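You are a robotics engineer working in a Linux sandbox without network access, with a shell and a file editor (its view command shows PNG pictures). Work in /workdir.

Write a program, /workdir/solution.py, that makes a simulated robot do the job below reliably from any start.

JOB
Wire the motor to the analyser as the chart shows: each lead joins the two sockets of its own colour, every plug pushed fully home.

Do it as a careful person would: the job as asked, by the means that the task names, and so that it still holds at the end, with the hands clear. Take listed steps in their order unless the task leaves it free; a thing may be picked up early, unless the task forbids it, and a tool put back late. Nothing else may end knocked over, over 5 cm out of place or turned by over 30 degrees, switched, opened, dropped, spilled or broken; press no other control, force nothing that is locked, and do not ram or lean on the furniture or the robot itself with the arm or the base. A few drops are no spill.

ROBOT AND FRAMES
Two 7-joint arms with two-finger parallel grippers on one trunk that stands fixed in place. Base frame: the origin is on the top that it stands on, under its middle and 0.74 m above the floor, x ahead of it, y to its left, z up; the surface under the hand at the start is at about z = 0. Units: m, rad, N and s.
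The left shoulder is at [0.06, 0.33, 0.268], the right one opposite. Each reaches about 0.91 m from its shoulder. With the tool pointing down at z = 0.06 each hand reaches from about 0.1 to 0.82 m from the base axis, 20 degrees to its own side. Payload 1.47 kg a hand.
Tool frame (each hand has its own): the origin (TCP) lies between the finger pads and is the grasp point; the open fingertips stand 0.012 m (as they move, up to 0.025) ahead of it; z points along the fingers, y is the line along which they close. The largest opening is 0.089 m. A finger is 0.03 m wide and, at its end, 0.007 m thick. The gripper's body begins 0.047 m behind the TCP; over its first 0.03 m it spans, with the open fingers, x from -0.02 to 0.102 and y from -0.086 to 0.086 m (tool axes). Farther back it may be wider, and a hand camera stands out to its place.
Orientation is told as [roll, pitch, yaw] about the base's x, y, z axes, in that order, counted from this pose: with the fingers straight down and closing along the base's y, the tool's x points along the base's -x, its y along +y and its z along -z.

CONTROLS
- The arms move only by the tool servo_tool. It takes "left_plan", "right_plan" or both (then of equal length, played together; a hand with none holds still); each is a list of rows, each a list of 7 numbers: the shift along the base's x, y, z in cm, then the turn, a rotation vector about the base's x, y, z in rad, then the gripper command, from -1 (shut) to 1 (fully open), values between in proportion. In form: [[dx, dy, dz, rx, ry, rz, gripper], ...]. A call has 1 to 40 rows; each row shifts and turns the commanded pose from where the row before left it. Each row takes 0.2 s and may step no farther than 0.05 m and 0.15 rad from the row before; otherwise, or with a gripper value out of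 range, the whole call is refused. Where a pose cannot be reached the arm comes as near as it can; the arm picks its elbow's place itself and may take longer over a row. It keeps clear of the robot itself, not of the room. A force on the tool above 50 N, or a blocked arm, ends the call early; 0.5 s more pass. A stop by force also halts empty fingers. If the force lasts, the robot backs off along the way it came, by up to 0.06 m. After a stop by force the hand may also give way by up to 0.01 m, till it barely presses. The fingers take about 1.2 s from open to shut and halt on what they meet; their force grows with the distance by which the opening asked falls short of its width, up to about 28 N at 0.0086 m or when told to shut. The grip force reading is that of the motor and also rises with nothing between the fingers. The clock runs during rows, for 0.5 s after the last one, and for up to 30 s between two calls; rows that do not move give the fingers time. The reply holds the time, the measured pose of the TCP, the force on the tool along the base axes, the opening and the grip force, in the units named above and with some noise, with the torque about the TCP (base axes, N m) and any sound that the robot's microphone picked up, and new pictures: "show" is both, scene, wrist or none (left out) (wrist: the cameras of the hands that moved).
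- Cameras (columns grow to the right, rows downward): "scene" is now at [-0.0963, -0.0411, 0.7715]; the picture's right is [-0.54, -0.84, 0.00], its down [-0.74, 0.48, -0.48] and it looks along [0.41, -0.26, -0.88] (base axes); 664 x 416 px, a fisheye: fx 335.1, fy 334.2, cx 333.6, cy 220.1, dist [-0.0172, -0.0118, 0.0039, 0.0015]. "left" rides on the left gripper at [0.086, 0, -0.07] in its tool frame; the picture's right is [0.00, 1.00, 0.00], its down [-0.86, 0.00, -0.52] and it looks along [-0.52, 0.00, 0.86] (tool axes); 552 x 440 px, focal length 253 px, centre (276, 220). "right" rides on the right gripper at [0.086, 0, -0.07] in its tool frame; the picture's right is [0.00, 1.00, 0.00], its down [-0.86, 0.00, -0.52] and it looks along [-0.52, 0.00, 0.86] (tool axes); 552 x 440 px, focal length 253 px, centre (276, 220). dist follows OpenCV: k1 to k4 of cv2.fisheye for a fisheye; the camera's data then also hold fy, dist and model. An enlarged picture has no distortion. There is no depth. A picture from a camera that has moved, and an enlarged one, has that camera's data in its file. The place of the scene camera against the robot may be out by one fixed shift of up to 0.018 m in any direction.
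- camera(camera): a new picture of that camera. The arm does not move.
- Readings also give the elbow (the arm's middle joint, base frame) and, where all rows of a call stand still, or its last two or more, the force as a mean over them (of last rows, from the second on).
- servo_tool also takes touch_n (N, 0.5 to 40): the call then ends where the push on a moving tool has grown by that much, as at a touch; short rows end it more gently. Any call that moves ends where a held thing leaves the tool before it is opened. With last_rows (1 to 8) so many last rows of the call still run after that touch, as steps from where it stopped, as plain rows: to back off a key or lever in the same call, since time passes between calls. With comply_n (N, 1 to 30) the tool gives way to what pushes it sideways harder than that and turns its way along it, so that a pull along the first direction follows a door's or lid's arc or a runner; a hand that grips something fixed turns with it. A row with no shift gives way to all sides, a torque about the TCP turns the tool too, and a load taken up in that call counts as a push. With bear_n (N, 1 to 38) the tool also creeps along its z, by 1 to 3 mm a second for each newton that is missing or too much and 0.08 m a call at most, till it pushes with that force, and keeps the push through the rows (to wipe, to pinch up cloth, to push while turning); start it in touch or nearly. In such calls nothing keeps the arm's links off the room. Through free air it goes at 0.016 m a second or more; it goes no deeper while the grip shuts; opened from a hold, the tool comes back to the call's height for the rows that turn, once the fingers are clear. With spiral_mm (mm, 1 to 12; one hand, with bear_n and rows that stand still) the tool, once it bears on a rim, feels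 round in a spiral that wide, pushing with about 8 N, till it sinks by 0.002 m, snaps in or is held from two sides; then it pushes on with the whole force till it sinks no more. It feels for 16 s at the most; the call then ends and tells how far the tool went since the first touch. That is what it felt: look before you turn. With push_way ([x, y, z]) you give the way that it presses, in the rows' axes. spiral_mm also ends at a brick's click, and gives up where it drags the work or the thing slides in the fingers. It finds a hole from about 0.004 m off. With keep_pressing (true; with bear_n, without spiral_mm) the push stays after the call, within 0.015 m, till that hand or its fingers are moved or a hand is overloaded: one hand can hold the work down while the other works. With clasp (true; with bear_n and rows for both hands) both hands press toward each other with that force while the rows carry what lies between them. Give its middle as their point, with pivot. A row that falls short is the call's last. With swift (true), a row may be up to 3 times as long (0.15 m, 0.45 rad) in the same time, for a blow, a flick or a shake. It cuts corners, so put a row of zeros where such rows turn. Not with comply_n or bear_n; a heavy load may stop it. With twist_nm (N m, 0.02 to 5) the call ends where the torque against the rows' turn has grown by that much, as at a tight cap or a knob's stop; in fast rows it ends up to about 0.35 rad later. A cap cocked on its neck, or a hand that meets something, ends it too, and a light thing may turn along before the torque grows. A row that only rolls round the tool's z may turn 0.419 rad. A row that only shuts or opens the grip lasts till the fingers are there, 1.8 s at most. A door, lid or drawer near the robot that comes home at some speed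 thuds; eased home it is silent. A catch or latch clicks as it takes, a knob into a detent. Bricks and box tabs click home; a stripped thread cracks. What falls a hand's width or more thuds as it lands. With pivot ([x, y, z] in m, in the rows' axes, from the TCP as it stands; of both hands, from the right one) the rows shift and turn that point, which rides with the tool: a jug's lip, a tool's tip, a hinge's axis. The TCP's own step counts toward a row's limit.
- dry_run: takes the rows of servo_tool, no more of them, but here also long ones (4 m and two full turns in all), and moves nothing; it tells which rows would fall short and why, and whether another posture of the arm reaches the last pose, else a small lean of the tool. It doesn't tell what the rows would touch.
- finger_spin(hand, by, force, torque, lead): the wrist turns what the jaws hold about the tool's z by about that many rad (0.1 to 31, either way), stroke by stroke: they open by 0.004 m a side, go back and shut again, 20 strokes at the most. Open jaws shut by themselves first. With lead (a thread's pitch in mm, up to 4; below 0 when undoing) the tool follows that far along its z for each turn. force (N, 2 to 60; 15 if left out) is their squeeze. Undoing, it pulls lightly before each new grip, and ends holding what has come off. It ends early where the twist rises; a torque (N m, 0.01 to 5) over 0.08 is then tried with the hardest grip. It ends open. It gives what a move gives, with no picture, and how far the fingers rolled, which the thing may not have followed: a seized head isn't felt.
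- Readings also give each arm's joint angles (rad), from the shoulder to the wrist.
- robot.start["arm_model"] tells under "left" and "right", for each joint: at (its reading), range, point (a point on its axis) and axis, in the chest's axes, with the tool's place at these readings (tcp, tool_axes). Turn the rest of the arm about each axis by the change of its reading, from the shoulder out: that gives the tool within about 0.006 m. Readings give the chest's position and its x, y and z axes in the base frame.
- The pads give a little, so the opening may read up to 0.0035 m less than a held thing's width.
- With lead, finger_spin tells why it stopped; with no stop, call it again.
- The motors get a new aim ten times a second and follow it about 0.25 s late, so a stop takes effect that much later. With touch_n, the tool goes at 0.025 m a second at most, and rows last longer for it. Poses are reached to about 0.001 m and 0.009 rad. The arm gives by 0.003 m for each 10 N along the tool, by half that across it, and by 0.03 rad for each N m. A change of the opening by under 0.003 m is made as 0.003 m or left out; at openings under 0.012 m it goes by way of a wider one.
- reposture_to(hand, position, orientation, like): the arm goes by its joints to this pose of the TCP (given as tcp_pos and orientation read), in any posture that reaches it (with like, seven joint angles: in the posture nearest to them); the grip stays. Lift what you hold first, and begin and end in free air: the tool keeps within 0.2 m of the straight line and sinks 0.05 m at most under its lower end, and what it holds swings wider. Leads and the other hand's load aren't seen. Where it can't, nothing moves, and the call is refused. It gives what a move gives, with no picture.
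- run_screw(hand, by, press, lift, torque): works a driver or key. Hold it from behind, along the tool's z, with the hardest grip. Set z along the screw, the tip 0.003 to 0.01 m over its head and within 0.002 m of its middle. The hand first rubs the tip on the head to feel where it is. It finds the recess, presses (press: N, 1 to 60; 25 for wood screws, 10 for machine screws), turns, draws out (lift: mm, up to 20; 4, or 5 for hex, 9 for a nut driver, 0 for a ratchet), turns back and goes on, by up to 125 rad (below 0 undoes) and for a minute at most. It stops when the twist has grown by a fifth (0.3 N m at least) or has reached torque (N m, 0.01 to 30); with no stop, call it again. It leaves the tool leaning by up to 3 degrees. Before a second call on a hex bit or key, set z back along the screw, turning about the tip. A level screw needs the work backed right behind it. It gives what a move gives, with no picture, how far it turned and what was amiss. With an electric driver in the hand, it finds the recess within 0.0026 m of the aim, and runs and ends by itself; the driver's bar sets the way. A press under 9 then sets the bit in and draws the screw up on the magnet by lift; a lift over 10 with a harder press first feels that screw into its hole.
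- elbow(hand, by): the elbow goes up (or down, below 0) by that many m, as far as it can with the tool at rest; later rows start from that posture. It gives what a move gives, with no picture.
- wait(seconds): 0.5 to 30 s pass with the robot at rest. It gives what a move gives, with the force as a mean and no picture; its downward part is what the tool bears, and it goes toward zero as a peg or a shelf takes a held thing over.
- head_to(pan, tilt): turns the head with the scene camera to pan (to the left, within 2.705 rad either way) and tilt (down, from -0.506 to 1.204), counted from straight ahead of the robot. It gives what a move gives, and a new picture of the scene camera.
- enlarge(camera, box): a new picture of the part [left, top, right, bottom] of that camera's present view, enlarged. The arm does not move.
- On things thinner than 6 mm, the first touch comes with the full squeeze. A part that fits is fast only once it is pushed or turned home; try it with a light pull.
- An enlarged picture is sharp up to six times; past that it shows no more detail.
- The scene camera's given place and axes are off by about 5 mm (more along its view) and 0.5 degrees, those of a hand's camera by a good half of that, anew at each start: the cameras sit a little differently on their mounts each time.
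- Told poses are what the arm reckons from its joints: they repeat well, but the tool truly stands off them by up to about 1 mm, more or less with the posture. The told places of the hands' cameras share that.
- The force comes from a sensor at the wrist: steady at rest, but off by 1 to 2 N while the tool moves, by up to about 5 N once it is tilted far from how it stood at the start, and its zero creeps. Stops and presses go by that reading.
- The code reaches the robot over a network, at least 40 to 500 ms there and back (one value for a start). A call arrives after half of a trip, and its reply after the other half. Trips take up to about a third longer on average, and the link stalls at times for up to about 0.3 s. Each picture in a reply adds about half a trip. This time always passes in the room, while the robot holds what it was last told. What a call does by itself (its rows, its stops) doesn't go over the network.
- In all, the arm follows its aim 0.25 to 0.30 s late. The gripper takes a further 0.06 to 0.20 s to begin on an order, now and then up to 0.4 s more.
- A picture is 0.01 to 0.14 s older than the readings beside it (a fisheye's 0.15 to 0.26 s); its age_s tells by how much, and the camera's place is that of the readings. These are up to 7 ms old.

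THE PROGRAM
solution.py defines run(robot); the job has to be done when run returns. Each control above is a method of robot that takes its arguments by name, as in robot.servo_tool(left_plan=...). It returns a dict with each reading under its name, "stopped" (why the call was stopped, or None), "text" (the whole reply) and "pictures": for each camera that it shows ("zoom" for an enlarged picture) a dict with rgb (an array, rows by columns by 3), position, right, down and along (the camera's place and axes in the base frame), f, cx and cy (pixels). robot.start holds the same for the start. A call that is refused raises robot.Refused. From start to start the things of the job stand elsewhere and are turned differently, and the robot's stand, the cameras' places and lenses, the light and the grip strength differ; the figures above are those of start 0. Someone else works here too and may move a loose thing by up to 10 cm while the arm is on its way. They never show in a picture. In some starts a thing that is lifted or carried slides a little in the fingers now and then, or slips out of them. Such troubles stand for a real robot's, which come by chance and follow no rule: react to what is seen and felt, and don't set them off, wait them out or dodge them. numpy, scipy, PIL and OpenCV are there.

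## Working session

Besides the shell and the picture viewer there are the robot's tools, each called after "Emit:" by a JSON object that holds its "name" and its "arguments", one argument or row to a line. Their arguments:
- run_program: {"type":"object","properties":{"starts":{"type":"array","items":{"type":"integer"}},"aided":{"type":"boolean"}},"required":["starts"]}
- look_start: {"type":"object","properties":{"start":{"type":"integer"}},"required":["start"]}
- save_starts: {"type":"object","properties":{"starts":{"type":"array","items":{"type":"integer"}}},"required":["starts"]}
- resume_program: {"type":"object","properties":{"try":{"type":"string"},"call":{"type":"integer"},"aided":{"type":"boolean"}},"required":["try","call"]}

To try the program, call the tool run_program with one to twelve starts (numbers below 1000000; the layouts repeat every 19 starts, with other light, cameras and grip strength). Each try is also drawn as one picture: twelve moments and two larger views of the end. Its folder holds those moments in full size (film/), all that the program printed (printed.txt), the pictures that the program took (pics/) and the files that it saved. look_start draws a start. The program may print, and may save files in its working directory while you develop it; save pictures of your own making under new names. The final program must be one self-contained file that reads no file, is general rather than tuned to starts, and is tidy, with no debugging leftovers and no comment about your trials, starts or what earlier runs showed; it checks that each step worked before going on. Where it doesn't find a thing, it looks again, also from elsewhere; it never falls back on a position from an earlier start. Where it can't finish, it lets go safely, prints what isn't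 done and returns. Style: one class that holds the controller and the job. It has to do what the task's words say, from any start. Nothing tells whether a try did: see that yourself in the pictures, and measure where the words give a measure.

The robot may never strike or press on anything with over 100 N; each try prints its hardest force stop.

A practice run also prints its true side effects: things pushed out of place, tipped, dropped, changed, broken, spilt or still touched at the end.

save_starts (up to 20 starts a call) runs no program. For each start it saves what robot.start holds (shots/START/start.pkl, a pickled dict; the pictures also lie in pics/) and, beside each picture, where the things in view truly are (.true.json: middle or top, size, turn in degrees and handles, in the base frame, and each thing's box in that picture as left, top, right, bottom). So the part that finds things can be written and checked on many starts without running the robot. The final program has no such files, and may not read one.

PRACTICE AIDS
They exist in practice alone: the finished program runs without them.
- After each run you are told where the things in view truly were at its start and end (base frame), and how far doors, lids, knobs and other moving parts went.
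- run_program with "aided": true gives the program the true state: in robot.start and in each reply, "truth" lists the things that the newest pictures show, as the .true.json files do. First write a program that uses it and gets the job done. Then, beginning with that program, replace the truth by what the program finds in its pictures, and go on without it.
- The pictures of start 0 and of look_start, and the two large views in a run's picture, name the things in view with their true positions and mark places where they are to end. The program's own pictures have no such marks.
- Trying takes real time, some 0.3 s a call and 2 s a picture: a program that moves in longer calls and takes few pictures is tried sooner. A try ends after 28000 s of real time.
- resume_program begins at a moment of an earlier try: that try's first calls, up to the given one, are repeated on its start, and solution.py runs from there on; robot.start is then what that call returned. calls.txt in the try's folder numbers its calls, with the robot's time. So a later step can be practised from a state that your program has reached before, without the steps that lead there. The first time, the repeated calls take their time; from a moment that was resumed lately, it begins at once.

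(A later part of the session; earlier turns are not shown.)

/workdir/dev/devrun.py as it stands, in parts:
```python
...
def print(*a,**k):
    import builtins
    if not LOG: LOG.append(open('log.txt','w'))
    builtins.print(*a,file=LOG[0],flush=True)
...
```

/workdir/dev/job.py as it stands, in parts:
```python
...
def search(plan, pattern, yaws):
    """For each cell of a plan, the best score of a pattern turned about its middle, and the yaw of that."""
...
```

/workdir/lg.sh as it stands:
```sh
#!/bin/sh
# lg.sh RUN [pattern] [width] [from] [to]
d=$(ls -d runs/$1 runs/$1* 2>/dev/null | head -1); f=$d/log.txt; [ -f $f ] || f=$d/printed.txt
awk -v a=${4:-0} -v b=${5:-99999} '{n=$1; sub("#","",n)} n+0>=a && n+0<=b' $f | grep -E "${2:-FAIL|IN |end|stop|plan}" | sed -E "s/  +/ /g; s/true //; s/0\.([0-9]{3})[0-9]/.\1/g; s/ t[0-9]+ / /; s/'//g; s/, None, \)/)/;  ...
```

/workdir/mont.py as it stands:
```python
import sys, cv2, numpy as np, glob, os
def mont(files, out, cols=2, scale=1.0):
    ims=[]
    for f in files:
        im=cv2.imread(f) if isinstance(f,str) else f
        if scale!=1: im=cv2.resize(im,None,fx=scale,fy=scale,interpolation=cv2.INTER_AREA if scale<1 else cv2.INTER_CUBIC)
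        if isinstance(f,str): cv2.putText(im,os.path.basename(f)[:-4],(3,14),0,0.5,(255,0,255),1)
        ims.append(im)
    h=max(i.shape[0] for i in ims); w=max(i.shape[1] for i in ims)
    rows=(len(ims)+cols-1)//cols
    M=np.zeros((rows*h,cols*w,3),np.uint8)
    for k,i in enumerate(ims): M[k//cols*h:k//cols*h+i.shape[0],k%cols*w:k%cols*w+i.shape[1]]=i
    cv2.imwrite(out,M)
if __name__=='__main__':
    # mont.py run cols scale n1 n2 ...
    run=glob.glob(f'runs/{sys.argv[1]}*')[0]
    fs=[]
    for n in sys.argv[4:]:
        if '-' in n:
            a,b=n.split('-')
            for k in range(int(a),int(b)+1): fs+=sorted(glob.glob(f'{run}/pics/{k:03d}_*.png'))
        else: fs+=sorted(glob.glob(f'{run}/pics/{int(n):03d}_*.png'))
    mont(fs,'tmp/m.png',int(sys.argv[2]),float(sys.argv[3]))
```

```bash
cd /workdir; cat dev/parts/60_handle.py
```

```text
    # ------------------------------------------------------------------ putting a plug in

    def look_in_hand(self, hand, lead, grip, view, first=False):
        """Measures anew how far the held plug has slid and swung between the pads. Tells whether it is seen.

        After the first look, the ring of its socket shows behind a round plug, so only its edges are followed.
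        """
        tool, (p, R) = self.pose(hand), grip.held
        slide, clear = seen_slide(view, lead, joined(tool, grip.held)) if first or lead == "black" else (0, 0)
        pivot = p + (slide * (clear > 0.2) - 0.018) * R[:, 2]

        def held(x):
            axes = about(1, x[3]) @ R
            return pivot + R @ x[:3] + 0.018 * axes[:, 2], axes

        x, shares = fit(lambda x: [(view, parts, joined(tool, held(x))) for parts in telling_parts(lead)],
                        [0.0005, 0.0015, 0.001 if clear > 0.2 else 0.003, 0.12], NEAR)
        grip.held = held(x)
        return clear + sum(shares) > 0.4

    def look_at_socket(self, hand, grip, socket, rig, first=False):
        """Sees the held plug and its socket in one picture. Gives the rig's pose and the line of sight."""
        view = self.zoom(hand, self.socket_pose(socket, rig)[0] + 0.02 * UP, 0.12)
        if not self.look_in_hand(hand, socket[0], grip, view, first) and first:
            raise RuntimeError("the %s plug is not seen in the fingers" % socket[0])
        rim, hole = socket_marks(self.sockets[socket], socket[0] == "black")
        rig, share = self.fit_rig([view], rig, ROUGH if first else NEAR)
        x, shares = fit(lambda x: [(view, [mark], nudged(rig, np.r_[x, 0, 0, 0])) for mark in (rim, hole)],
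                        [0.0015, 0.0015, 0.001], NEAR[1:])
        if share < 0.3 and sum(shares) < 0.3:
            raise RuntimeError("the %s socket of the %s is not seen" % socket)
        rig = nudged(rig, np.r_[x, 0, 0, 0])
        return rig, self.socket_pose(socket, rig)[0] - view["position"]

    def peck(self, hand, tool, depth):
        """Lifts the pin, brings the tool over a pose and pushes down till it bears. Gives the force in free air."""
        self.glide(hand, above(self.pose(hand), tool[0][2] + 0.003), raised(tool, 0.003), pace=0.003)
        for _ in range(3):
            miss = (tool[0] - self.pose(hand)[0]) * (1, 1, 0)
            if np.linalg.norm(miss) > 0.0003:
                self.shift(hand, miss)
        self.play(hand, [STILL] * 2)
        idle = self.force(hand)
        self.shift(hand, -(depth + 0.003) * UP, pace=0.0007, touch=5)
        self.press(hand, idle, 6)
        return idle

    def rake(self, hand, way):
        """Sweeps the pin along a way close over the rig's face, to push away a cord that may lie there."""
        self.glide(hand, above(way[0], self.pose(hand)[0][2]), pace=0.005)
        self.peck(hand, way[0], 0.004)
        height = self.pose(hand)[0][2] + 0.0015
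        self.glide(hand, *(above(tool, height) for tool in way), pace=0.002, touch=8)
        self.shift(hand, 0.02 * UP, pace=0.005)

    def enter(self, hand, grip, socket, seat):
        """Stands the pin on the face beside its hole, sees the way from there, and feels for the hole.

        A pin that sticks at the hole's mouth is rocked about its tip. Gives the force in free air.
        """
        lead, rig, self.snapped = socket[0], self.rig, False
        place = joined(inverse(rig), seat)

        def tool_at(gap, across=0.0, along=0.0):
            return joined(joined(rig, (place[0] + (across, along, PIN[lead] + gap), place[1])), inverse(grip.held))

        def tip(tool=None):
            p, R = joined(tool or self.pose(hand), grip.held)
            return p + PIN[lead] * R[:, 2]

        if self.glide(hand, tool_at(0.016), pace=0.005, touch=8):
            raise RuntimeError("something lies over the %s socket of the %s" % socket)
        rig, _ = self.look_at_socket(hand, grip, socket, rig, first=True)
        if socket in self.visits:
            self.rake(hand, [tool_at(0.002, *spot) for spot in RAKES[(self.visits.count(socket) - 1) % len(RAKES)]])
            self.glide(hand, tool_at(0.02), pace=0.005)
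        self.visits.append(socket)
        self.glide(hand, tool_at(0.004), tool_at(0.004, -0.01), pace=0.002, touch=6)
        for across in DITHER:
            self.peck(hand, tool_at(0.002, -0.01), 0.004)
            rig, sight = self.look_at_socket(hand, grip, socket, rig)
            hole, face = self.socket_pose(socket, rig)[0], tip()[2]
            if abs(face - FACE) > 0.0045:
                raise RuntimeError("the pin does not meet the rig's face")
            mouth = hole + sight * (face - hole[2]) / sight[2] + across * rig[1][:, 0]
            p, R = tool_at(0)
            idle = self.peck(hand, (p + mouth - tip((p, R)), R), PIN[lead] - 0.003)
            if face - tip()[2] > 0.0008:
                self.press(hand, idle, 13)
            for rock in (0.11, -0.22):
                if 0.0012 < face - tip()[2] < 0.003 and not self.snapped:
                    self.glide(hand, pitched(self.pose(hand), rock, mouth), pace=0.003)
                    self.press(hand, idle, 13)
            if face - tip()[2] > 0.0025:
                self.look_in_hand(hand, lead, grip, self.zoom(hand, hole + 0.02 * UP, 0.12))
                if self.snapped or face - tip()[2] > 0.002:
                    return idle
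        raise RuntimeError("the %s plug does not find its socket" % lead)

    def press(self, hand, idle, most):
        """Pushes down, giving way sideways, till a plug snaps in or the push reaches `most`; then eases off.

        Notes how far the tool springs back then.
        """
        for _ in range(20):
            load = self.force(hand) - idle
            if self.snapped or load[2] > most:
                break
            self.play(hand, [np.r_[np.clip(load[:2] / SIDE_STIFFNESS, -0.0005, 0.0005), -0.0012, 0, 0, 0], STILL, STILL])
        lowest = self.pose(hand)[0][2]
        self.play(hand, [np.r_[0, 0, max(self.force(hand)[2] - idle[2], 0) / STIFFNESS, 0, 0, 0], STILL, STILL])
        self.rebound = self.pose(hand)[0][2] - lowest

    def push_home(self, hand, grip, socket, seat, idle):
        """Pushes the entered plug till it snaps in. If it sticks, it is left to right itself and gripped again."""
        if not self.snapped:
            self.press(hand, idle, 18)
        for gap in (0.009, 0.007):
            if not self.snapped:
                p, R = raised(joined(seat, inverse(good_hold())), gap)
                self.set_opening(hand, grip.width + 0.005)
                self.glide(hand, (p + R[:, 1] * (R[:, 1] @ (self.pose(hand)[0] - p)), R), pace=0.004, touch=8)
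                self.set_opening(hand, 0.0)
                if abs(self.width(hand) - grip.width) > 0.002:
                    self.let_go(hand)
                    break
                grip.held = good_hold()
                self.press(hand, idle, 30)
        if not self.snapped:
            grip.chances = 0
            raise RuntimeError("the %s plug does not go home" % socket[0])
        if self.rebound > 0.00055 and self.visits.count(socket) <= len(RAKES):
            self.shift(hand, 0.025 * UP, pace=0.002)
            grip.chances += 1
            raise RuntimeError("the %s plug springs back from its socket" % socket[0])

    def lay_forward(self, hand, lead):
        """Lifts a lead whose other end is in over the row, and lets its slack down in front of the rig."""
        p, R = joined(self.seats(hand, (lead, BLOCK[hand]))[0], inverse(self.grips[hand].held))
        apart = self.sockets[lead, "motor"] - self.sockets[lead, "analyser"]
        for reach in (0.1, 0.07, 0.04):
            front = p - reach * self.rig[1][:, 0], R
            way = [raised((p, R), np.sqrt(STRETCH ** 2 - apart ** 2)),
                   raised(front, np.sqrt(STRETCH ** 2 - apart ** 2 - reach ** 2)), above(front, WAITING - 0.03)]
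            if self.finger_room(raised(way[-1], -0.025), 0.02, self.room) > 0.01 and self.is_free(hand, *way):
                self.carry(hand, *way)
                return

    def insert(self, hand, lead):
        """Brings a hand's plug to its socket and puts it in, while the other hand waits with the other end."""
        grip, socket, other = self.grips[hand], (lead, BLOCK[hand]), OTHER[hand]
        grip.chances -= 1
        if not self.grips[other]:
            self.lay_forward(hand, lead)
        plans = list(self.ways_in(hand, self.joints(hand)[None], self.pose(hand), grip.held, socket))
        if not plans:
            raise RuntimeError("the fingers have no room at the %s socket of the %s" % socket)
        plan = best_of(plans) or max(plans, key=lambda plan: plan.room)
        if self.grips[other]:
            waiting = self.waiting_pose(other, socket)
            self.together({hand: plan.way[0], other: above(waiting, plan.way[0][0][2])})
            self.carry(other, waiting)
        self.carry(hand, *plan.way)
        self.push_home(hand, grip, socket, plan.seat, self.enter(hand, grip, socket, plan.seat))
        self.plugged[socket] = 0.0
        self.let_go(hand)
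        self.withdraw(hand)
        self.park(hand)

    def unplug(self, hand, lead):
        """Draws a plug out of its socket, to put it in again or to take the lead's other end anew."""
        socket, other = (lead, BLOCK[hand]), OTHER[hand]
        if self.grips[other]:
            self.carry(other, self.waiting_pose(other, socket))
        tool = raised(joined(self.seats(hand, socket)[0], inverse(good_hold())), self.plugged[socket] + 0.001)
        over, entry, top = self.lane(tool)
        self.set_opening(hand, 0.026 if lead == "black" else 0.021)
        self.get_ready(hand, lead, [top])
        self.carry(hand, entry, over)
        self.glide(hand, tool, pace=0.003, touch=8)
        self.shut(hand, good_hold(), 2)
        del self.plugged[socket]
        self.glide(hand, over, pace=0.002)
        self.carry(hand, entry, top)

    def gap_under(self, view, rig, socket):
        """How high a plug is seen to stand over its socket: 0 if it is hidden, None if the socket is seen empty."""
        lead, (p, R) = socket[0], self.socket_pose(socket, rig)
        parts, found = [(corners, SHADED[lead]) for corners, _ in plug_parts(lead)[:2]], []
        for gap in (0, 0.003, 0.006, 0.009):
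            x, (share,) = fit(lambda x: [(view, parts, nudged((p + gap * UP, R @ pin_down(0)), x))],
                              [0.0003, 0.001, 0.003, 0.02, 0.005, 0.02 if lead == "black" else 0.3], NEAR[1:])
            found.append((share - 10 * gap, gap - x[2]))
        share, gap = max(found)
        if share > 0.25:
            return max(gap, 0.0)
        hole = socket_marks(self.sockets[socket], lead == "black")[1]
        _, (share,) = fit(lambda x: [(view, [hole], nudged(rig, np.r_[x, 0, 0, 0]))], [0.001] * 3, NEAR[2:])
        return None if share > 0.2 else 0.0

    def inspect(self, hand):
        """Looks at the plugs in a hand's block, and notes how high they stand or that they are gone."""
        origin, axes = self.rig
        middle = origin + axes @ (ROW, 0.078 * SIDE[hand], FACE)
        tools = [joined((middle, axes @ pin_down(SIDE[hand] * swing)), inverse(good_hold())) for swing in (0, 0.3, -0.3)]
        self.set_opening(hand, FULL_WIDTH)
        self.get_ready(hand, None, *([raised(self.lane(tool)[-1], 0.015)] for tool in tools))
        view = self.zoom(hand, middle + 0.015 * UP, 0.2)
        self.park(hand)
        rig, share = self.fit_rig([view], self.rig, ROUGH[2:])
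        if share < 0.2:
            raise RuntimeError("the %s's sockets are not seen" % BLOCK[hand])
        gaps = {socket: self.gap_under(view, rig, socket) for socket in self.plugged if socket[1] == BLOCK[hand]}
        self.plugged = {socket: gap for socket, gap in {**self.plugged, **gaps}.items() if gap is not None}
        for socket in gaps:
            self.setbacks[socket[0]] += socket in self.undone(socket[0])

    def withdraw(self, hand):
        """Takes a hand back up to free air, by another way if it meets something on the first."""
        tool = self.pose(hand)
        if tool[0][2] < WAITING - 0.01:
            ways = [self.lane(tool)] * bool(tool[1][2, 0] < -0.3) + [[above(tool, CORD_HEIGHT + 0.04)]]
            ways.sort(key=lambda way: -min(self.trace(hand, self.joints(hand), [tool, *way])[1][0], -0.004))
            if self.glide(hand, *ways[0], pace=0.02, touch=8):
                self.glide(hand, raised(tool, 0.025), pace=0.01, touch=15)
                self.glide(hand, ways[-1][-1], pace=0.01, touch=20)
```

```bash
cd /workdir; ls runs | grep 058; ./lg.sh 058_start89 "." 170 | awk 'NR<400' | grep -vE "peck|press|LOOK|socket seen" | tail -n 90 | cut -c1-170
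```

```text
058_start103
058_start107
058_start80
058_start81
058_start86
058_start87
058_start88
058_start89
058_start90
058_start91
058_start92
058_start98
#520 HANDED right
#521 == black
#532 hanging [34. 19. 6.] tilt32 to-146 x18 [0.64 0.79 0.76] | err [ 1.9 2. -1.1] yaw25 tilt57
#533 turning 0.00 -> -1.29
#545 hanging [ 24. -39. 9.] tilt43 to111 x111 [0.63 0.38 0.71] | err [-0. 3. -0.2] yaw-65 tilt58
#551 close [-0. 0. 0.] [0.57] flat0.01 | err [-0. 3. -0.2] yaw-65 tilt58
#556 CAUGHT right w.016 [-6.4 0.0 33.2] b20.2 | err [-0.1 2.5 -1.6] yaw-74 tilt87
#557 == black
#576 look [-8.5 -0.4 31.4] b28.8 err [-0.6 -0.5 -1.4] yaw7 tilt78 z17.3 way [17.2 -0. ] blind [-4.2 -0.1] [0.32 0.49 0.61 0.3 0. ]
#588 look [-10.0 -0.1 30.1] b35.3 err [-0. -1.2 -1.8] yaw7 tilt86 z-1.1 way [4.4 0.5] blind [5.1 0.6] [0.31 0.43 0.72 0.63 0.74]
 #614 [heard: snap]
#616 IN (black, analyser) | err [ 0.4 -0.8 -0.5] yaw7 tilt87
#622 == black
#633 look [-12.8 2.4 29.1] b44.3 err [-0.8 -2.3 -1.3] yaw7 tilt84 z17.4 way [31.3 -0.5] blind [-4.7 1.8] [0.52 0.53 0.78 0.77 0.72]
#645 look [-12.9 2.7 28.5] b45.1 err [-1.4 -2.6 -1.3] yaw7 tilt86 z2.2 way [21.3 -0.6] blind [8.2 1.8] [0.38 0.48 0.73 0.7 0.45]
#705 FAIL the black plug does not go home [advance, insert, push_home]
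#710 == black
 #720 [heard: pop]
#722 UNPLUGGED right
#723 == black
#742 HANDED left
#743 == black
#756 hanging [53. 17. 39.] tilt63 to-28 x100 [0.48 0.75 0.62] | err [ 1. -1.4 -1. ] yaw137 tilt26
#757 turning -0.60 -> 0.29
#769 hanging [ 12. -31. 36.] tilt65 to-92 x32 [0.57 0.61 0.52] | err [ 1.4 -1.2 -1.1] yaw74 tilt25
#775 close [ 0. -0. 0.] [0.53] flat0.00 | err [ 1.4 -1.2 -1.1] yaw74 tilt25
#779 FAIL the black plug is caught askew [advance, catch]
#781 == black
#795 HANDED right
#796 == black
#809 hanging [ 7. -79. 25.] tilt48 to-160 x77 [0.73 0.78 0.75] | err [ 1.4 0.4 -1.3] yaw56 tilt42
#810 turning 0.30 -> -1.55
#823 hanging [ -2. -56. 25.] tilt49 to72 x132 [0.67 0.65 0.74] | err [ 1.1 0.1 -0.7] yaw-70 tilt41
#829 close [-0. -0. 0.] [0.7] flat0.00 | err [ 1.1 0.1 -0.7] yaw-70 tilt41
#836 CAUGHT right w.017 [-10.6 0.0 30.5] b34.5 | err [ 0.9 -0.8 -1.1] yaw-74 tilt87
#837 == black
#852 HANDED left
#853 == black
#884 hanging NONE [0.83 0.67 0.49]
#894 TIPPED right [-.004 .336 -.941]
#895 FAIL the black plug is not seen hanging at the catching place [advance, catch, present]
#897 == black
#927 hanging NONE [0.24 0.19 0.2 ]
#937 TIPPED right [ .002 .333 -.942]
#938 FAIL the black plug is not seen hanging at the catching place [advance, catch, present]
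#940 == black
#970 hanging NONE [0.68 0.77 0.48]
#980 TIPPED right [ .003 .336 -.941]
#981 FAIL the black plug is not seen hanging at the catching place [advance, catch, present]
#983 == black
#1013 hanging NONE [0.82 0.71 0.36]
#1023 TIPPED right [-.004 .335 -0.942 ]
#1024 FAIL the black plug is not seen hanging at the catching place [advance, catch, present]
#1026 == black
#1056 hanging NONE [0.71 0.7 0.55]
#1066 TIPPED right [ .005 .330 -.943]
#1067 FAIL the black plug is not seen hanging at the catching place [advance, catch, present]
#1069 == black
#1099 hanging NONE [0.62 0.75 0.47]
#1109 TIPPED right [ .008 .338 -.940]
#1110 FAIL the black plug is not seen hanging at the catching place [advance, catch, present]
#1112 == black
#1142 hanging NONE [0.64 0.72 0.39]
#1152 TIPPED right [ .001 .337 -.941]
#1153 FAIL the black plug is not seen hanging at the catching place [advance, catch, present]
#1155 == black
#1185 hanging NONE [0.69 0.74 0.56]
#1195 TIPPED right [ .001 .328 -.944]
#1196 FAIL the black plug is not seen hanging at the catching place [advance, catch, present]
#1198 == black
#1228 hanging NONE [0.68 0.77 0.23]
#1238 TIPPED right [ .000 .324 -.945]
#1239 FAIL the black plug is not seen hanging at the catching place [advance, catch, present]
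#1241 == black
#1271 hanging NONE [0.7 0.67 0.53]
#1281 TIPPED right [-.003 0.334 -.942]
#1282 FAIL the black plug is not seen hanging at the catching place [advance, catch, present]
#1284 == black
#1314 hanging NONE [0.71 0.7 0.67]
#1324 TIPPED right [-.004 .333 -.942]
#1325 FAIL the black plug is not seen hanging at the catching place [advance, catch, present]
#1327 == black
#1357 hanging NONE [0.63 0.76 0.48]
#1367 TIPPED right [ .003 .340 -.940]
#1368 FAIL the black plug is not seen hanging at the catching place [advance, catch, present]
#1370 == black
#1400 hanging NONE [0.33 0.47 0.21]
#1410 TIPPED right [-.003 .331 -.943]
#1411 FAIL the black plug is not seen hanging at the catching place [advance, catch, present]
#1412 end 4 {black: 15, yellow: 0, blue: 0, orange: 0}
```

```bash
cd /workdir; cat dev/devrun.py; cat fl.py; cat dev/data.py
```

```text
"Wraps the job with logging; never part of the final program."
import sys,pickle,time,os,glob,traceback,json
import job
from job import *
np.set_printoptions(precision=4,suppress=True,linewidth=200)
LOG=[]
def print(*a,**k):
    import builtins
    if not LOG: LOG.append(open('log.txt','w'))
    builtins.print(*a,file=LOG[0],flush=True)
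job.print=lambda *a:None
class Proxy:
    def __init__(s,r,n=0): s.r=r; s.n=n; s.start=r.start; s.Refused=r.Refused; s.truth=None; s.last=r.start
    def __getattr__(s,k):
        f=getattr(s.r,k)
        def g(**a):
            try: o=f(**a)
            except s.Refused as e:
                print('   #%d refused %s %s'%(s.n,k,e),{k:(np.round(v,3).tolist() if k!='hand' else v) for k,v in a.items() if 'plan' not in k},[s.last[h+'_joint angles'] for h in HANDS]); raise
            s.n+=1
            if 'left_joint angles' in o:
                s.last=o; open('joints.txt','a').write('%d %s %s\n'%(s.n,k,json.dumps([o[h+x] for h in HANDS for x in ('_joint angles','_tcp_pos','_ft_force','_width')])))
            if o.get('truth'): s.truth=o['truth']
            if o.get('stopped') and 'as much as' not in o['stopped']: print('   #%d stop: %s'%(s.n,o['stopped'][:110]))
            h=[l for l in o['text'].split('\n') if 'heard' in l]
            if h: print('   #%d %s'%(s.n,h))
            return o
        return g
def ps(pose):
    p,R=pose; return '[%.4f %.4f %.4f] h%.0f t%.1f r%.0f'%(*p,np.degrees(heading(R[:,2])),np.degrees(-np.arcsin(R[2,2])),np.degrees(heading(plug_axes(R[:,2]).T@R[:,0])))
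def hs(h): return '[%.1f %.1f %.1f] b%.1f'%(*(h[0]@h[1]*1000),np.degrees(np.arctan2(h[1][0,2],h[1][2,2])))
class Dev(Wiring):
    def say(s,*a): print('#%d t%.0f'%(s.robot.n,s.now['t']),*a,flush=True)
    def true(s,lead,pose):
        T=[t for t in (s.robot.truth or []) if 'plug' in t['name'] and t['name'].startswith(lead.replace('black','sensor'))]
        if not T: return ''
        c=pose[0]-pose[1][:,2]*(0.0125 if lead=='black' else 0.01); t=min(T,key=lambda t:np.linalg.norm(c-t['centre']))
        return '| err %s true yaw%.0f tilt%.0f'%(((c-t['centre'])*1000).round(1),t['yaw']+90,90-t['tilt'])
    def as_view(s,camera,picture):
        v=super().as_view(camera,picture); v['n']=getattr(s.robot,'n',0)
        pickle.dump(dict({k:x for k,x in v.items() if k not in('image','rgb')},truth=s.robot.truth),open('v%04d.pkl'%v['n'],'wb')); return v
    def dump(s,tag):
        st={k:v for k,v in s.__dict__.items() if k not in('robot','now','last_view','troubles','shs')}
        st['loose']={k:[(p,dict(v,image=None,rgb=None)) for p,v in L] for k,L in s.loose.items()}
        st['last_view']={k:dict(v,image=np.zeros(v['image'].shape,np.uint8),rgb=None) for k,v in s.last_view.items()}
        pickle.dump((st,{k:v for k,v in s.now.items() if k!='pictures'}),open('s%04d.pkl'%s.robot.n,'wb')); s.say('==',tag)
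    def calibrate(s,h): r=super().calibrate(h); s.say('cal',h,s.mount_error[h],s.rig[0],np.round(SH[-1],2)); return r
    def rake(s,h,way): super().rake(h,way); s.say('RAKED'); s.zoom(h,s.pose(h)[0]-0.04*UP,0.15)
    def attempt(s,step,*a):
        def f(*a):
            try: step(*a)
            except s.troubles as e:
                s.say('FAIL',type(e).__name__[:3],e,[f.name+':%d'%f.lineno for f in traceback.extract_tb(e.__traceback__) if 'job.py' in f.filename]); s.see('scene'); raise
        return super().attempt(f,*a)
    def take_stock(s,*a):
        s.now=s.robot.wait(seconds=0.5); s.dump('')
        t=time.process_time(); r=super().take_stock(*a); s.say('stock',' '.join('%s%d%s'%(k[:3],len(v),'c'*bool(len(v)==2 and s.is_covered(k))) for k,v in s.loose.items()),'%.1fs'%(time.process_time()-t))
        if s.plugged:
            for y in (0.08,-0.08): s.zoom('scene',s.rig[0]+s.rig[1]@(ROW,y,FACE+0.02),0.15)
        if s.robot.n>=LIMIT[0] or len(s.plugged)>=LIMIT[1]: raise KeyboardInterrupt
    def advance(s,lead):
        if sum(s.setbacks.values())>LIMIT[2]: raise KeyboardInterrupt
        s.now=s.robot.wait(seconds=0.5); s.dump(lead); s.see('scene'); super().advance(lead)
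    def pick_up(s,lead): super().pick_up(lead); s.say('PICKED',lead,np.round(s.tried[-1][1],2),[(h,g.width) for h,g in s.grips.items() if g])
    def catch(s,holder,lead):
        super().catch(holder,lead); h=OTHER[holder]; g=s.grips[h]; s.zoom(h,s.pose(h)[0]-0.02*UP,0.12); s.say('CAUGHT',h,'w%.4f'%g.width,hs(g.held),s.true(lead,joined(s.pose(h),g.held)))
    def tip_out(s,hand): super().tip_out(hand); s.say('TIPPED',hand,s.pose(hand)[1][:,2]); s.see('scene')
    def turning(s,h,a,b,**k):
        if sys._getframe(1).f_code.co_name=='present': s.say('turning %.2f -> %.2f'%(a,b))
        return super().turning(h,a,b,**k)
    def close_in(s,hand,lead,plug,tool):
        r=super().close_in(hand,lead,plug,tool); P=joined(s.pose(hand),r); s.say('close',((P[0]-plug[0])*1000).round(1),np.round(SH[-1],2),'flat%.2f'%np.linalg.norm(turn_between(tool[1],s.pose(hand)[1])),s.true(lead,P)); return r
    def swing_elbow(s,h,*a): q=s.joints(h); super().swing_elbow(h,*a); s.say('SWUNG',h,q.round(2),s.joints(h).round(2))
    def hand_over(s,hand): super().hand_over(hand); s.say('HANDED',hand)
    def unplug(s,hand,lead): super().unplug(hand,lead); s.say('UNPLUGGED',hand)
    def hanging_plug(s,hand,lead,swing):
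        r=super().hanging_plug(hand,lead,swing)
        if r is None: s.say('hanging NONE',np.round(max(s.shs,key=sum,default=[]),2)); return
        s.say('hanging',((r[0]-CATCH_PLACE)*1000).round(),'tilt%.0f'%np.degrees(np.arccos(-r[1][2,2])),'to%.0f'%np.degrees(heading(r[1][:,2])),'x%.0f'%(np.degrees(heading(r[1][:,0]))%180),np.round(max(s.shs,key=sum),2),s.true(lead,r)); return r
    shs=[]
    def guesses(s,*a): s.shs=[]; return super().guesses(*a)
    def measure(s,*a,**k): r=super().measure(*a,**k); s.sh=np.round(r[1],2); s.shs=s.shs+[r[1]]; return r
    def spot(s,views,lead,*a): r=super().spot(views,lead,*a); s.say('spot',r and ps(r),s.sh,r and s.true(lead,r)); return r
    def glide(s,hand,*poses,**o):
        try: return super().glide(hand,*poses,**o)
        except RuntimeError as e:
            if 'not free' in str(e):
                import data; s.say('  blocked',data.whyway(s,hand,s.joints(hand),[s.pose(hand),*poses]),s.joints(hand).round(2))
            raise
    def look_at_socket(s,hand,grip,socket,rig,**a):
        r=super().look_at_socket(hand,grip,socket,rig,**a); P=joined(s.pose(hand),grip.held); tip=P[0]+PIN[socket[0]]*P[1][:,2]
        hole=s.socket_pose(socket,r[0])[0]; way=hole+r[1]*(tip-hole)[2]/r[1][2]-tip
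        s.say('look',hs(grip.held),s.true(socket[0],P)[1:],'z%.1f'%((tip[2]-FACE)*1000),'way',(way@r[0][1]*1000)[:2].round(1),'blind',((s.socket_pose(socket)[0]-tip)@r[0][1]*1000)[:2].round(1),np.round(SH[-3]+SH[-2]+SH[-1],2)); return r
    def press(s,hand,idle,most):
        s.plog=[]; r=super().press(hand,idle,most); z0=s.plog[0][0]
        if most>6: s.say('  press',most,s.snapped,'z0 %.1f'%z0,' '.join('%.1f:%.0f,%.0f,%.0f'%(z-z0,*(f-idle)) for z,f in s.plog)); s.plog=None; return r
    def peck(s,hand,place,depth):
        r=super().peck(hand,place,depth); s.say('peck',((s.pose(hand)[0]-place[0])*1000).round(1)); return r
    plog=None
    def play(s,hand,rows,**o):
        r=super().play(hand,rows,**o)
        if s.plog is not None: s.plog.append((s.pose(hand)[0][2]*1000,s.force(hand)))
        if r and o.get('touch_n',0) not in (0,5): s.say('  touch',o['touch_n'],s.pose(hand)[0],s.force(hand))
        return r
    def gap_under(s,view,rig,socket):
        r=super().gap_under(view,rig,socket); s.gl.append('%s %s(%.2f)'%(socket[0][:3],r if r is None else '%.1f'%(r*1000),SH[-1][0])); return r
    def inspect(s,hand): s.gl=[]; super().inspect(hand); s.say('GAPS',hand,*s.gl)
    def push_home(s,hand,grip,socket,seat,idle):
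        super().push_home(hand,grip,socket,seat,idle); s.zoom(hand,seat[0]+0.02*UP,0.12); s.say('IN',socket,s.true(socket[0],seat))
SH=[]
_fit=job.fit
def fit2(*a,**k): r=_fit(*a,**k); SH.append([float(x) for x in r[1]]); del SH[:-3]; return r
job.fit=fit2
LIMIT=[10**6,9,6]
def go(robot,resume=None,plugs=9,setbacks=5,lead=None):
    LIMIT[1:]=plugs,setbacks
    try:
        if resume:
            w=load(robot,*resume); w.now=robot.start; w.setbacks=dict.fromkeys(LEADS,0); w.survey=lambda:None
            w.dump=lambda tag,d=w.dump:(w.__dict__.pop('survey',0),w.__dict__.pop('dump',0),d(tag))
            if lead: w.wire(lead); w.survey=lambda:None; w.dump=lambda tag,d=w.dump:(w.__dict__.pop('survey',0),w.__dict__.pop('dump',0),d(tag))
        else: w=Dev(Proxy(robot))
        w.run()
    except KeyboardInterrupt:
        pass
    w.say('end',len(w.plugged),w.setbacks)
def load(robot,run,n):
    f=max(f for f in glob.glob('/workdir/runs/%s*/s*.pkl'%run) if int(f[-8:-4])<=n)
    st,now=pickle.load(open(f,'rb'))
    w=Dev.__new__(Dev); w.__dict__.update(st); w.robot=Proxy(robot,n); w.now=robot.start; w.troubles=(RuntimeError,ValueError,cv2.error,robot.Refused)
    w.__dict__.setdefault('visits',[])
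    if isinstance(w.plugged,list): w.plugged=dict.fromkeys(w.plugged,0.0)
    for h in HANDS:
        if w.width(h)<0.018: w.opening[h]=0.0
    return w
def side_cam(w,hand,target,dirs,dist=0.42):
    for d in dirs:
        a=unit(d); r=unit(np.cross(a,UP)); c,s=np.cos(0.5435),np.sin(0.5435)
        R=np.column_stack([r,np.cross(a,r),a])@np.array([[0,1,0],[-c,0,-s],[-s,0,c]])
        if w.go_to(hand,target-dist*a-R@CAMERA_PLACE,R): return True
LEAD=[None]
def which(robot):
    "finds the run and call that a resumed robot stands at"
    q=np.r_[robot.start['left_joint angles'],robot.start['right_joint angles']]; best=[]
    for f in sorted(glob.glob('/workdir/runs/*/log.txt'))[-40:]:
        for l in open(f):
            a=l.split()
            if len(a)>2 and a[2]=='==' and abs(float(a[1][1:])-robot.start['t'])<3:
                now=pickle.load(open(f[:-7]+'s%04d.pkl'%int(a[0][1:]),'rb'))[1]
                best.append((np.abs(q-np.r_[now['left_joint angles'],now['right_joint angles']]).max()+0.01*abs(now['t']-robot.start['t']),f.split('/')[-2],int(a[0][1:]),(a[3:] or [None])[0]))
    _,run,n,LEAD[0]=min(best,key=lambda b:b[0]); print('resuming',run,n); return run,n
# fl.py cols scale RUN:call ... : the last hand zoom at or before each call
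import sys; sys.path.insert(0,'/workdir/dev')
from data import *
ims=[]; k=float(sys.argv[2])
for a in sys.argv[3:]:
    if ':' in a: run,a=a.split(':')
    kind='camera' if a[-1]=='s' else 'enlarge'; n=int(a.rstrip('s'))
    N=[int(l.split()[0]) for l in open(rundir(run)+'/calls.txt') if l.split()[3]==kind]
    n=min(c for c in N if c>=n) if kind=='camera' else max(c for c in N if c<=n)
    im=cv2.imread(picfile(run,n))
    if kind=='camera': im=cv2.resize(im[70:310,190:491],(552,440),interpolation=cv2.INTER_CUBIC)
    elif im.shape[0]>500: im=cv2.resize(im,(440,440),interpolation=cv2.INTER_AREA)
    im=cv2.resize(im,None,fx=k,fy=k,interpolation=cv2.INTER_AREA); cv2.putText(im,run[-2:]+':%d'%n,(3,14),0,0.5,(255,0,255),2); ims.append(im)
mont(ims,'/workdir/tmp/m.png',int(sys.argv[1]),1)
import sys,pickle,json,time,types,glob,os; sys.path[:0]=['/workdir/dev','/workdir']
from job import *
import job
from mont import mont
np.set_printoptions(precision=4,suppress=True,linewidth=200)
def W(s=0): return Wiring(types.SimpleNamespace(Refused=KeyError,start=pickle.load(open(f'/workdir/shots/{s%19}/start.pkl','rb'))))
def truth(s): return json.load(open(f'/workdir/shots/{s%19}/pics/000_scene.true.json'))['things']
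def load(f,cam='scene'):
    p=json.load(open(f[:-4]+'.json')); p={k:(np.array(v) if isinstance(v,list) else v) for k,v in p.items()}
    p['rgb']=cv2.imread(f)[...,::-1].copy()
    v=dict(p,camera=cam,axes=np.column_stack([p['right'],p['down'],p['along']]),image=np.float32(p['rgb'])/255,mount=np.eye(3))
    if cam!='scene':
        c,s=np.cos(0.5435),np.sin(0.5435)
        v['mount']=v['axes']@np.array([[0,1,0],[-c,0,-s],[-s,0,c]]); v['tcp']=v['position']-v['mount']@CAMERA_PLACE; v['width']=0.03
    return v
def thaw(v): return dict(v,image=levelled(v['rgb']))
def draw(view,items,scale=1,crop=None,reach=None):
    im=cv2.resize(view['rgb'][...,::-1],None,fx=scale,fy=scale,interpolation=cv2.INTER_CUBIC); allp=[]
    for parts,pose in items:
        pts,n,k=outline(view,parts,pose); uv=project(view,pts@pose[1].T+pose[0])*scale; allp.append(uv)
        for u in uv:
            if np.abs(u).max()<1e4: cv2.circle(im,(int(u[0]),int(u[1])),1,(255,0,255),-1)
        if reach:
            _,_,f,st,_=edges(view,parts,pose,reach)
            for u,a in zip(f*scale,st):
                if a>0.3: cv2.circle(im,(int(u[0]),int(u[1])),1,(255,255,0),-1)
    if crop:
        c=np.vstack(allp).mean(0); im=cv2.getRectSubPix(im,(crop,crop),(float(c[0]),float(c[1])))
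    return im
def why(w,hand,q,floor=0.0):
    "name of the tightest constraint for one posture"
    b=w.balls(hand,q); mv=BALL_LINK>=2; c=b[mv]; r=(BALL_RADIUS+BALL_MARGIN)[mv]; L=BALL_LINK[mv]; out={}
    names=['post']*3+['wall']*(len(w.room)-4)+['chart']+['rig']*3+['plug']*18
    for n,bx in zip(names,w.obstacles()):
        g=box_gap(c,[bx])-r; out['%s%d'%(n,L[g.argmin()])]=min(g.min(),out.get('%s%d'%(n,L[g.argmin()]),1))
    o=HANDS[hand=='left']; ob=w.balls(o,w.joints(o)); out['arm']=(np.linalg.norm(c[:,None]-ob,axis=-1)-BALL_RADIUS-0.02-r[:,None]).min()
    g=c[:,2]-r; out['table%d'%L[g.argmin()]]=g.min()
    i,j=SELF_PAIRS; out['self']=(np.linalg.norm(b[i]-b[j],axis=-1)-BALL_RADIUS[i]-BALL_RADIUS[j]-0.01).min()
    lo,hi=w.limits[hand].T; e=np.minimum(q-lo,hi-q); out['q%d'%(e.argmin()+1)]=0.15*(e.min()-0.04)
    k=min(out,key=out.get); return k,out[k]
def whyway(w,hand,q,poses):
    worst=(why(w,hand,q),0); S=steps(poses,0.035,0.2)
    for n,(p,R) in enumerate(S):
        a=w.follow(hand,q,p,R); c=why(w,hand,a); sm=0.2*(0.55-np.abs(a-q).max()); q=a
        if sm<c[1]: c=('jump',sm)
        if c[1]<worst[0][1]: worst=(c,(n+1)/len(S))
        if c[1]<-0.03: break
    return '%s:%.0f@%.1f'%(worst[0][0],worst[0][1]*1000,worst[1])
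def rundir(run): return sorted(glob.glob('/workdir/runs/%s*'%run))[0]
def picfile(run,n):
    d=rundir(run); calls=[int(l.split()[0]) for l in open(d+'/calls.txt') if l.split()[3] in('head_to','camera','enlarge')]
    fs=[f for f in sorted(glob.glob(d+'/pics/*.png'),key=lambda f:int(os.path.basename(f).split('_')[0])) if '/000_' not in f]
    return dict(zip(calls[::-1],fs[::-1]))[n]
def V(run,n):
    v=pickle.load(open('%s/v%04d.pkl'%(rundir(run),n),'rb')); v['rgb']=cv2.imread(picfile(run,n))[...,::-1].copy(); return thaw(v)
def S(run,n):
    st,now=pickle.load(open('%s/s%04d.pkl'%(rundir(run),n),'rb')); w=Wiring.__new__(Wiring); w.__dict__.update(st); w.now=now; w.bench=None; return w
def SN(run,n):
    "state of the last dump with the joints of call n"
    d=rundir(run); w=S(run,max(s for s in (int(f[-8:-4]) for f in glob.glob(d+'/s*.pkl')) if s<=n)); w.now=dict(w.now)
    j=[json.loads(l.split(' ',2)[2]) for l in open(d+'/joints.txt') if int(l.split()[0])<=n][-1]
    for k,h in enumerate(HANDS):
        q=np.array(j[4*k]); p,R=w.forward(h,q); w.now[h+'_joint angles']=q; w.now[h+'_tcp_pos']=j[4*k+1]; w.now[h+'_orientation']=Rotation.from_matrix(R@TOOL_DOWN).as_euler('xyz'); w.now[h+'_width']=j[4*k+3]
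    return w
```

```bash
cd /workdir; python3 fl.py 3 0.8 058_start89:633 645 704 883 882 1012 705s 895s 1067s; ./lg.sh 058_start89 "peck|press|look" 200 630 706
```

```text
#633 look [-12.8 2.4 29.1] b44.3 err [-0.8 -2.3 -1.3] yaw7 tilt84 z17.4 way [31.3 -0.5] blind [-4.7 1.8] [0.52 0.53 0.78 0.77 0.72]
#644 peck [0.1 0.3 0.3]
#645 look [-12.9 2.7 28.5] b45.1 err [-1.4 -2.6 -1.3] yaw7 tilt86 z2.2 way [21.3 -0.6] blind [8.2 1.8] [0.38 0.48 0.73 0.7 0.45]
#652 peck [ 0.2 -0.4 -3.8]
#657 press 13 False z0 80.2 0.0,0,5 -0.1,-0,7 -0.1,0,9 -0.2:-1,1,14 -0.2,-1,1
#666 press 18 False z0 79.9 0.0:-0,0,6 0.0:-1,1,8 0.1,1,10 0.1:-0,1,12 0.0:-1,1,14 0.1:-1,2,17 0.1:-0,1,21 0.1,-1,3
#689 press 30 False z0 82.6 0.0,-0,-0 -0.8:-0,0,0 -1.8,0,0 -2.2:-0,1,4 -2.3:-0,2,7 -2.5:-1,2,10 -2.5:-1,1,11 -2.6:-1,2,14 -2.3:-1,1,15 -2.3:-1,1,17 -2.6:-2,2,20 -2.6:-1,1,24 -2.7:-2,2,26 -2.9:-1,2,27 
#705 press 30 False z0 77.1 0.0,-0,2 0.0,1,5 0.0:-0,2,8 0.0:-1,2,10 0.0:-2,3,13 0.0:-2,2,15 -0.1:-3,4,20 -0.1:-2,2,21 -0.1:-3,3,23 -0.1:-4,4,26 -0.1:-3,2,27 -0.3:-4,4,32 -0.2,-1,4
```

View /workdir/tmp/m.png

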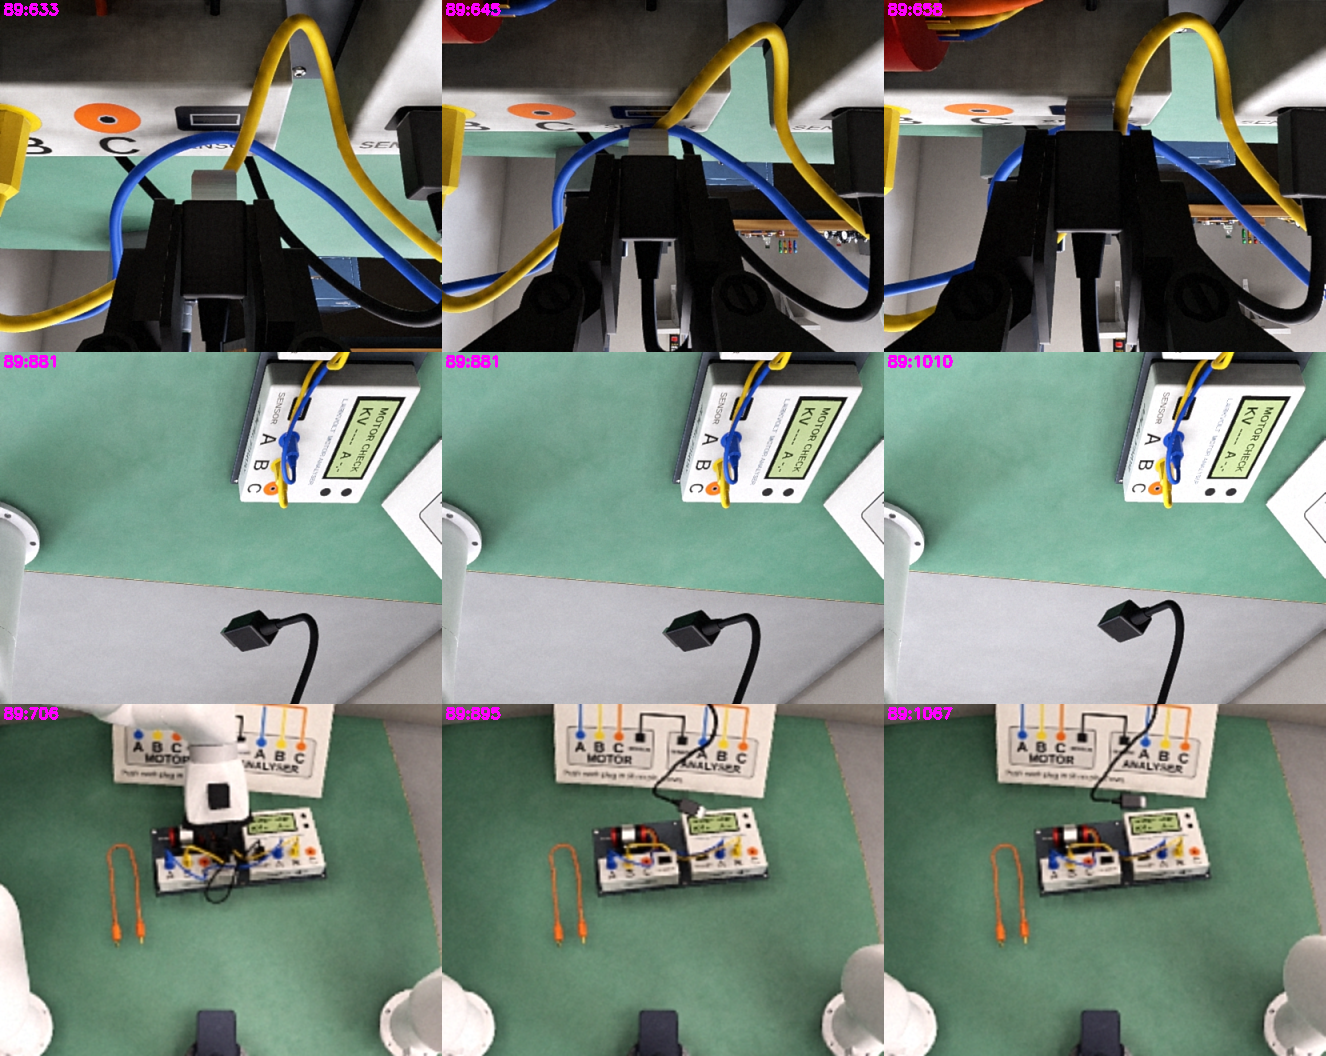

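```bash
cd /workdir; cat dev/parts/16_plugs.py; cat > st1.py <<'E'
import glob,re,numpy as np
rows=[]
for f in sorted(glob.glob('runs/05[578]*/log.txt')):
    L=open(f).read().split('\n'); lead=None; z=None
    for i,l in enumerate(L):
        m=re.search(r'== (\w+)',l)
        if m: lead=m.group(1)
        m=re.search(r' look .*err \[(.*?)\].* z(-?[\d.]+) way',l)
        if m and float(m.group(2))<8:
            z=float(m.group(2)); e=float(m.group(1).split()[2])
            pk=next((re.search(r'peck \[(.*?)\]',x) for x in L[i+1:i+4] if ' peck ' in x),None)
            nxt=next((x for x in L[i+1:] if ' look ' in x or ' IN ' in x or 'FAIL' in x),'')
            rows.append((lead=='black',z,e,float(pk.group(1).split()[2]) if pk else 0,' IN ' in nxt,'FAIL' in nxt,f[5:18],l.split()[0]))
for b in (0,1):
    R=[r for r in rows if r[0]==b]
    print('black' if b else 'phase',len(R),'z pct',np.percentile([r[1] for r in R],[0,2,10,50,90,98,100]).round(1),'z-err',np.percentile([r[1]-r[2] for r in R],[0,2,10,50,90,98,100]).round(1))
    print('  peck depth when IN',np.percentile([r[3] for r in R if r[4]],[0,2,10,50,90,98,100]).round(1),sum(r[4] for r in R),'not in',sum(not r[4] for r in R))
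    print('  high:',[(r[1],r[2],r[3],int(r[4]),r[6],r[7]) for r in R if r[1]>1.2])
E
python3 st1.py
```

```text
def plug_axes(direction, roll=0.0):
    """Axes of a plug whose pin points that way: x upward, y level but for the roll."""
    across = unit(np.cross(direction, UP + 1e-6))
    return np.column_stack([np.cross(across, direction), across, direction]) @ about(2, roll)


def pin_down(swing):
    """Axes of an upright plug whose x, the side of the hand that holds it, is swung from straight ahead."""
    return about(2, swing) @ np.diag([1, -1, -1])


def good_hold():
    """A plug's pose in the tool's axes, in the grip for putting it in."""
    return inverse((GRIP_PLACE, about(1, -SLANT)))


def free_end(tool, held):
    """About where the free plug of a lead hangs: the cord leaves the held one backward and arches down."""
    p, R = joined(tool, held)
    outward = unit(-R[:, 2] * (1, 1, 0))
    return p + 0.06 * outward - (0.335 + 0.06 * R[2, 2]) * UP


def faced(plug, swing):
    """An upright plug turned about its pin till its x is swung so far from straight ahead."""
    p, R = plug
    across = unit(np.cross(R[:, 2], pin_down(swing)[:, 0]))
    return p, np.column_stack([np.cross(across, R[:, 2]), across, R[:, 2]])


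def catching_way(plug, most=0.5):
    """The tool's poses before and at a hanging plug. The hand follows the plug's lean only so far."""
    p, R = plug
    lean, roll = np.arcsin(R[2, :2])
    axes = R @ about(1, -beyond(lean, (-most, 0.1))) @ about(0, beyond(roll, (-most - 0.25, most + 0.25)))
    place, tool = joined((p + 0.016 * (axes - R)[:, 2], axes), inverse(good_hold()))
    return [(place + 0.1 * axes[:, 0], tool), (place, tool)]


def facings(hand, lead, plug):
    """The swings from which a hanging plug can be gripped, and what its lean counts against each.

    A pin that leans toward the hand counts most, because its cord then bends into the hand's way.
    """
    swings = np.arange(-0.5, 3.5, 0.15)
    if lead == "black":
        swings = SIDE[hand] * heading(plug[1][:, 1]) % np.pi + np.pi * np.arange(-2.5, 1)
    leans = np.array([faced(plug, SIDE[hand] * swing)[1][2, 0] for swing in swings])
    return swings, 7 * np.maximum(leans - 0.07, 0) + 3 * np.maximum(-0.38 - leans, 0)


def awkwardness(swings):
    """What counts against catching with these swings."""
    outside = np.abs(beyond(swings, CATCH_SWINGS))
    return outside + 10 * np.maximum(outside - 0.25, 0)


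def twist_between(tool, plug):
    """The turn about a flat plug's pin that brings a tool's pads square to its narrow sides."""
    x, y, _ = tool[1][:, 1] @ plug[1]
    return np.arctan(x / y) * plug[1][:, 2]


def pitch_of(axes):
    """The angle between the fingers and the pin of a plug whose axes are given in the tool's."""
    return np.arctan2(axes[0, 2], axes[2, 2])


def seen_slide(view, lead, plug):
    """How far ahead of a pose's shoulder a plug's body is seen to end, and how clearly."""
    along = np.arange(-0.018, 0.0191, 0.0005)
    spots = np.array([[(0.0055, y, z) for z in along] for y in np.linspace(-0.005, 0.005, 11)])
    colours = np.nan_to_num(sample(view, plug[0] + spots @ plug[1].T), nan=1.0)
    bright = colours.max(-1) + 0.02
    if lead == "black":
        body = (paint(colours, lead) * ramp(bright / np.median(bright[:, :20]), 2.6, 1.6)).mean(0)
    else:
        body = paint(colours / (bright + 0.05)[..., None], SHADED[lead]).mean(0)
    end = 5 + np.cumsum(body - 0.58)[4:-8].argmax()
    return along[end] - 0.00025, body[:end][-16:].mean() - body[end:end + 8].mean()


def rest_height(parts, axes):
    return -min((corners @ axes[2]).min() for corners, _ in parts)


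def is_lying(lead, plug):
    return plug[0][2] - rest_height(plug_parts(lead), plug[1]) < 0.007


def distinct(finds, pose_of=lambda find: find):
    """The finds without those that repeat the plug of an earlier one."""
    bodies = [p - 0.012 * R[:, 2] for p, R in map(pose_of, finds)]
    return [find for k, find in enumerate(finds) if all(np.linalg.norm(bodies[k] - b) > 0.011 for b in bodies[:k])]


def finger_hulls(width):
    """Convex parts of the gripper that its own camera sees, in tool axes."""
    hulls = [[(x, y, z) for x in (-0.04, 0.036) for y in (-0.06, 0.06) for z in (-0.06, -0.04)]]
    for side in (-1, 1):
        inner = width / 2 - 0.001
        finger = [(inner, -0.02), (inner, 0.026), (inner + 0.01, 0.026), (inner + 0.017, 0.02), (inner + 0.02, -0.03)]
        links = [(inner, -0.012), (inner + 0.02, -0.012), (0.088, -0.05), (0.01, -0.05)]
        hulls += [[(x, side * y, z) for x in (-0.017, 0.017) for y, z in part] for part in (finger, links)]
    return [np.array(hull) for hull in hulls]


def box_corners(centre, axes, half):
    return centre + np.array([(x, y, z) for x in (-1, 1) for y in (-1, 1) for z in (-1, 1)]) * half @ axes.T


def likeness(maps, lead, middles, directions):
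    """How well plugs with these body middles and pin directions agree with the paint maps of views."""
    half = 0.0085 if lead == "black" else 0.0065
    pin = 0.004 if lead == "black" else 0.0
    inside = [(s, t * half) for s in (-0.009, -0.003, 0.003, 0.009) for t in (-0.65, 0, 0.65)]
    inside += [(-0.015, -0.002), (-0.015, 0.002), (-0.019, 0), (-0.023, 0), (-0.028, 0)]
    outside = [(s, t * (half + 0.003)) for s in (-0.009, 0, 0.009) for t in (-1, 1)]
    outside += [(s, t) for s in (-0.019, 0.017, 0.021) for t in (-0.006, 0.006)] + [(0.031, 0), (0.035, 0)]
    metal = [(s, t * pin) for s in (0.016, 0.019) for t in (-1, 1)]
    s, t = np.array(inside + outside + metal).T
    a, b = len(inside), len(inside) + len(outside)
    score = 0
    for view, colours in maps:
        side = unit(np.cross(directions, middles - view["position"]))
        points = middles[:, None] + s[:, None] * directions[:, None] + t[:, None] * side[:, None]
        seen = np.nan_to_num(sample(view, points, colours))
        score = score + seen[:, :a, 0].mean(1) - seen[:, a:b, 0].mean(1) + 0.25 * seen[:, b:, 1].mean(1)
    return score / len(maps)

phase 186 z pct [-14.4  -1.5  -0.8   0.1   0.8   1.3   4.9] z-err [-2.9  0.   0.   0.   1.   1.  16.2]
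  peck depth when IN [-9.1 -8.7 -8.4 -7.9 -4.4 -1.2 -1. ] 163 not in 23
  high: [(1.4, 0.4, -8.0, 1, '055_start65/l', '#490'), (4.9, -11.1, -12.6, 0, '055_start71/l', '#359'), (1.8, 0.8, -5.8, 1, '058_start87/l', '#331'), (3.1, -13.1, -15.5, 0, '058_start90/l', '#398')]
black 68 z pct [-13.1  -1.   -0.4   0.2   1.    2.1   5.3] z-err [-0.5 -0.1  0.5  0.5  0.7  2.9  5.5]
  peck depth when IN [-3.4 -3.2 -2.8 -2.1 -1.6 -1.1 -0.9] 56 not in 12
  high: [(1.3, 0.8, -0.8, 0, '055_start69/l', '#124'), (5.3, -0.2, -2.1, 0, '057_start76/l', '#684'), (1.9, 1.4, -0.9, 1, '057_start77/l', '#145'), (1.3, 0.6, -0.3, 0, '058_start81/l', '#153'), (1.3, 0.8, -2.3, 1, '058_start87/l', '#625'), (2.2, -1.3, -3.8, 0, '058_start89/l', '#645')]
```

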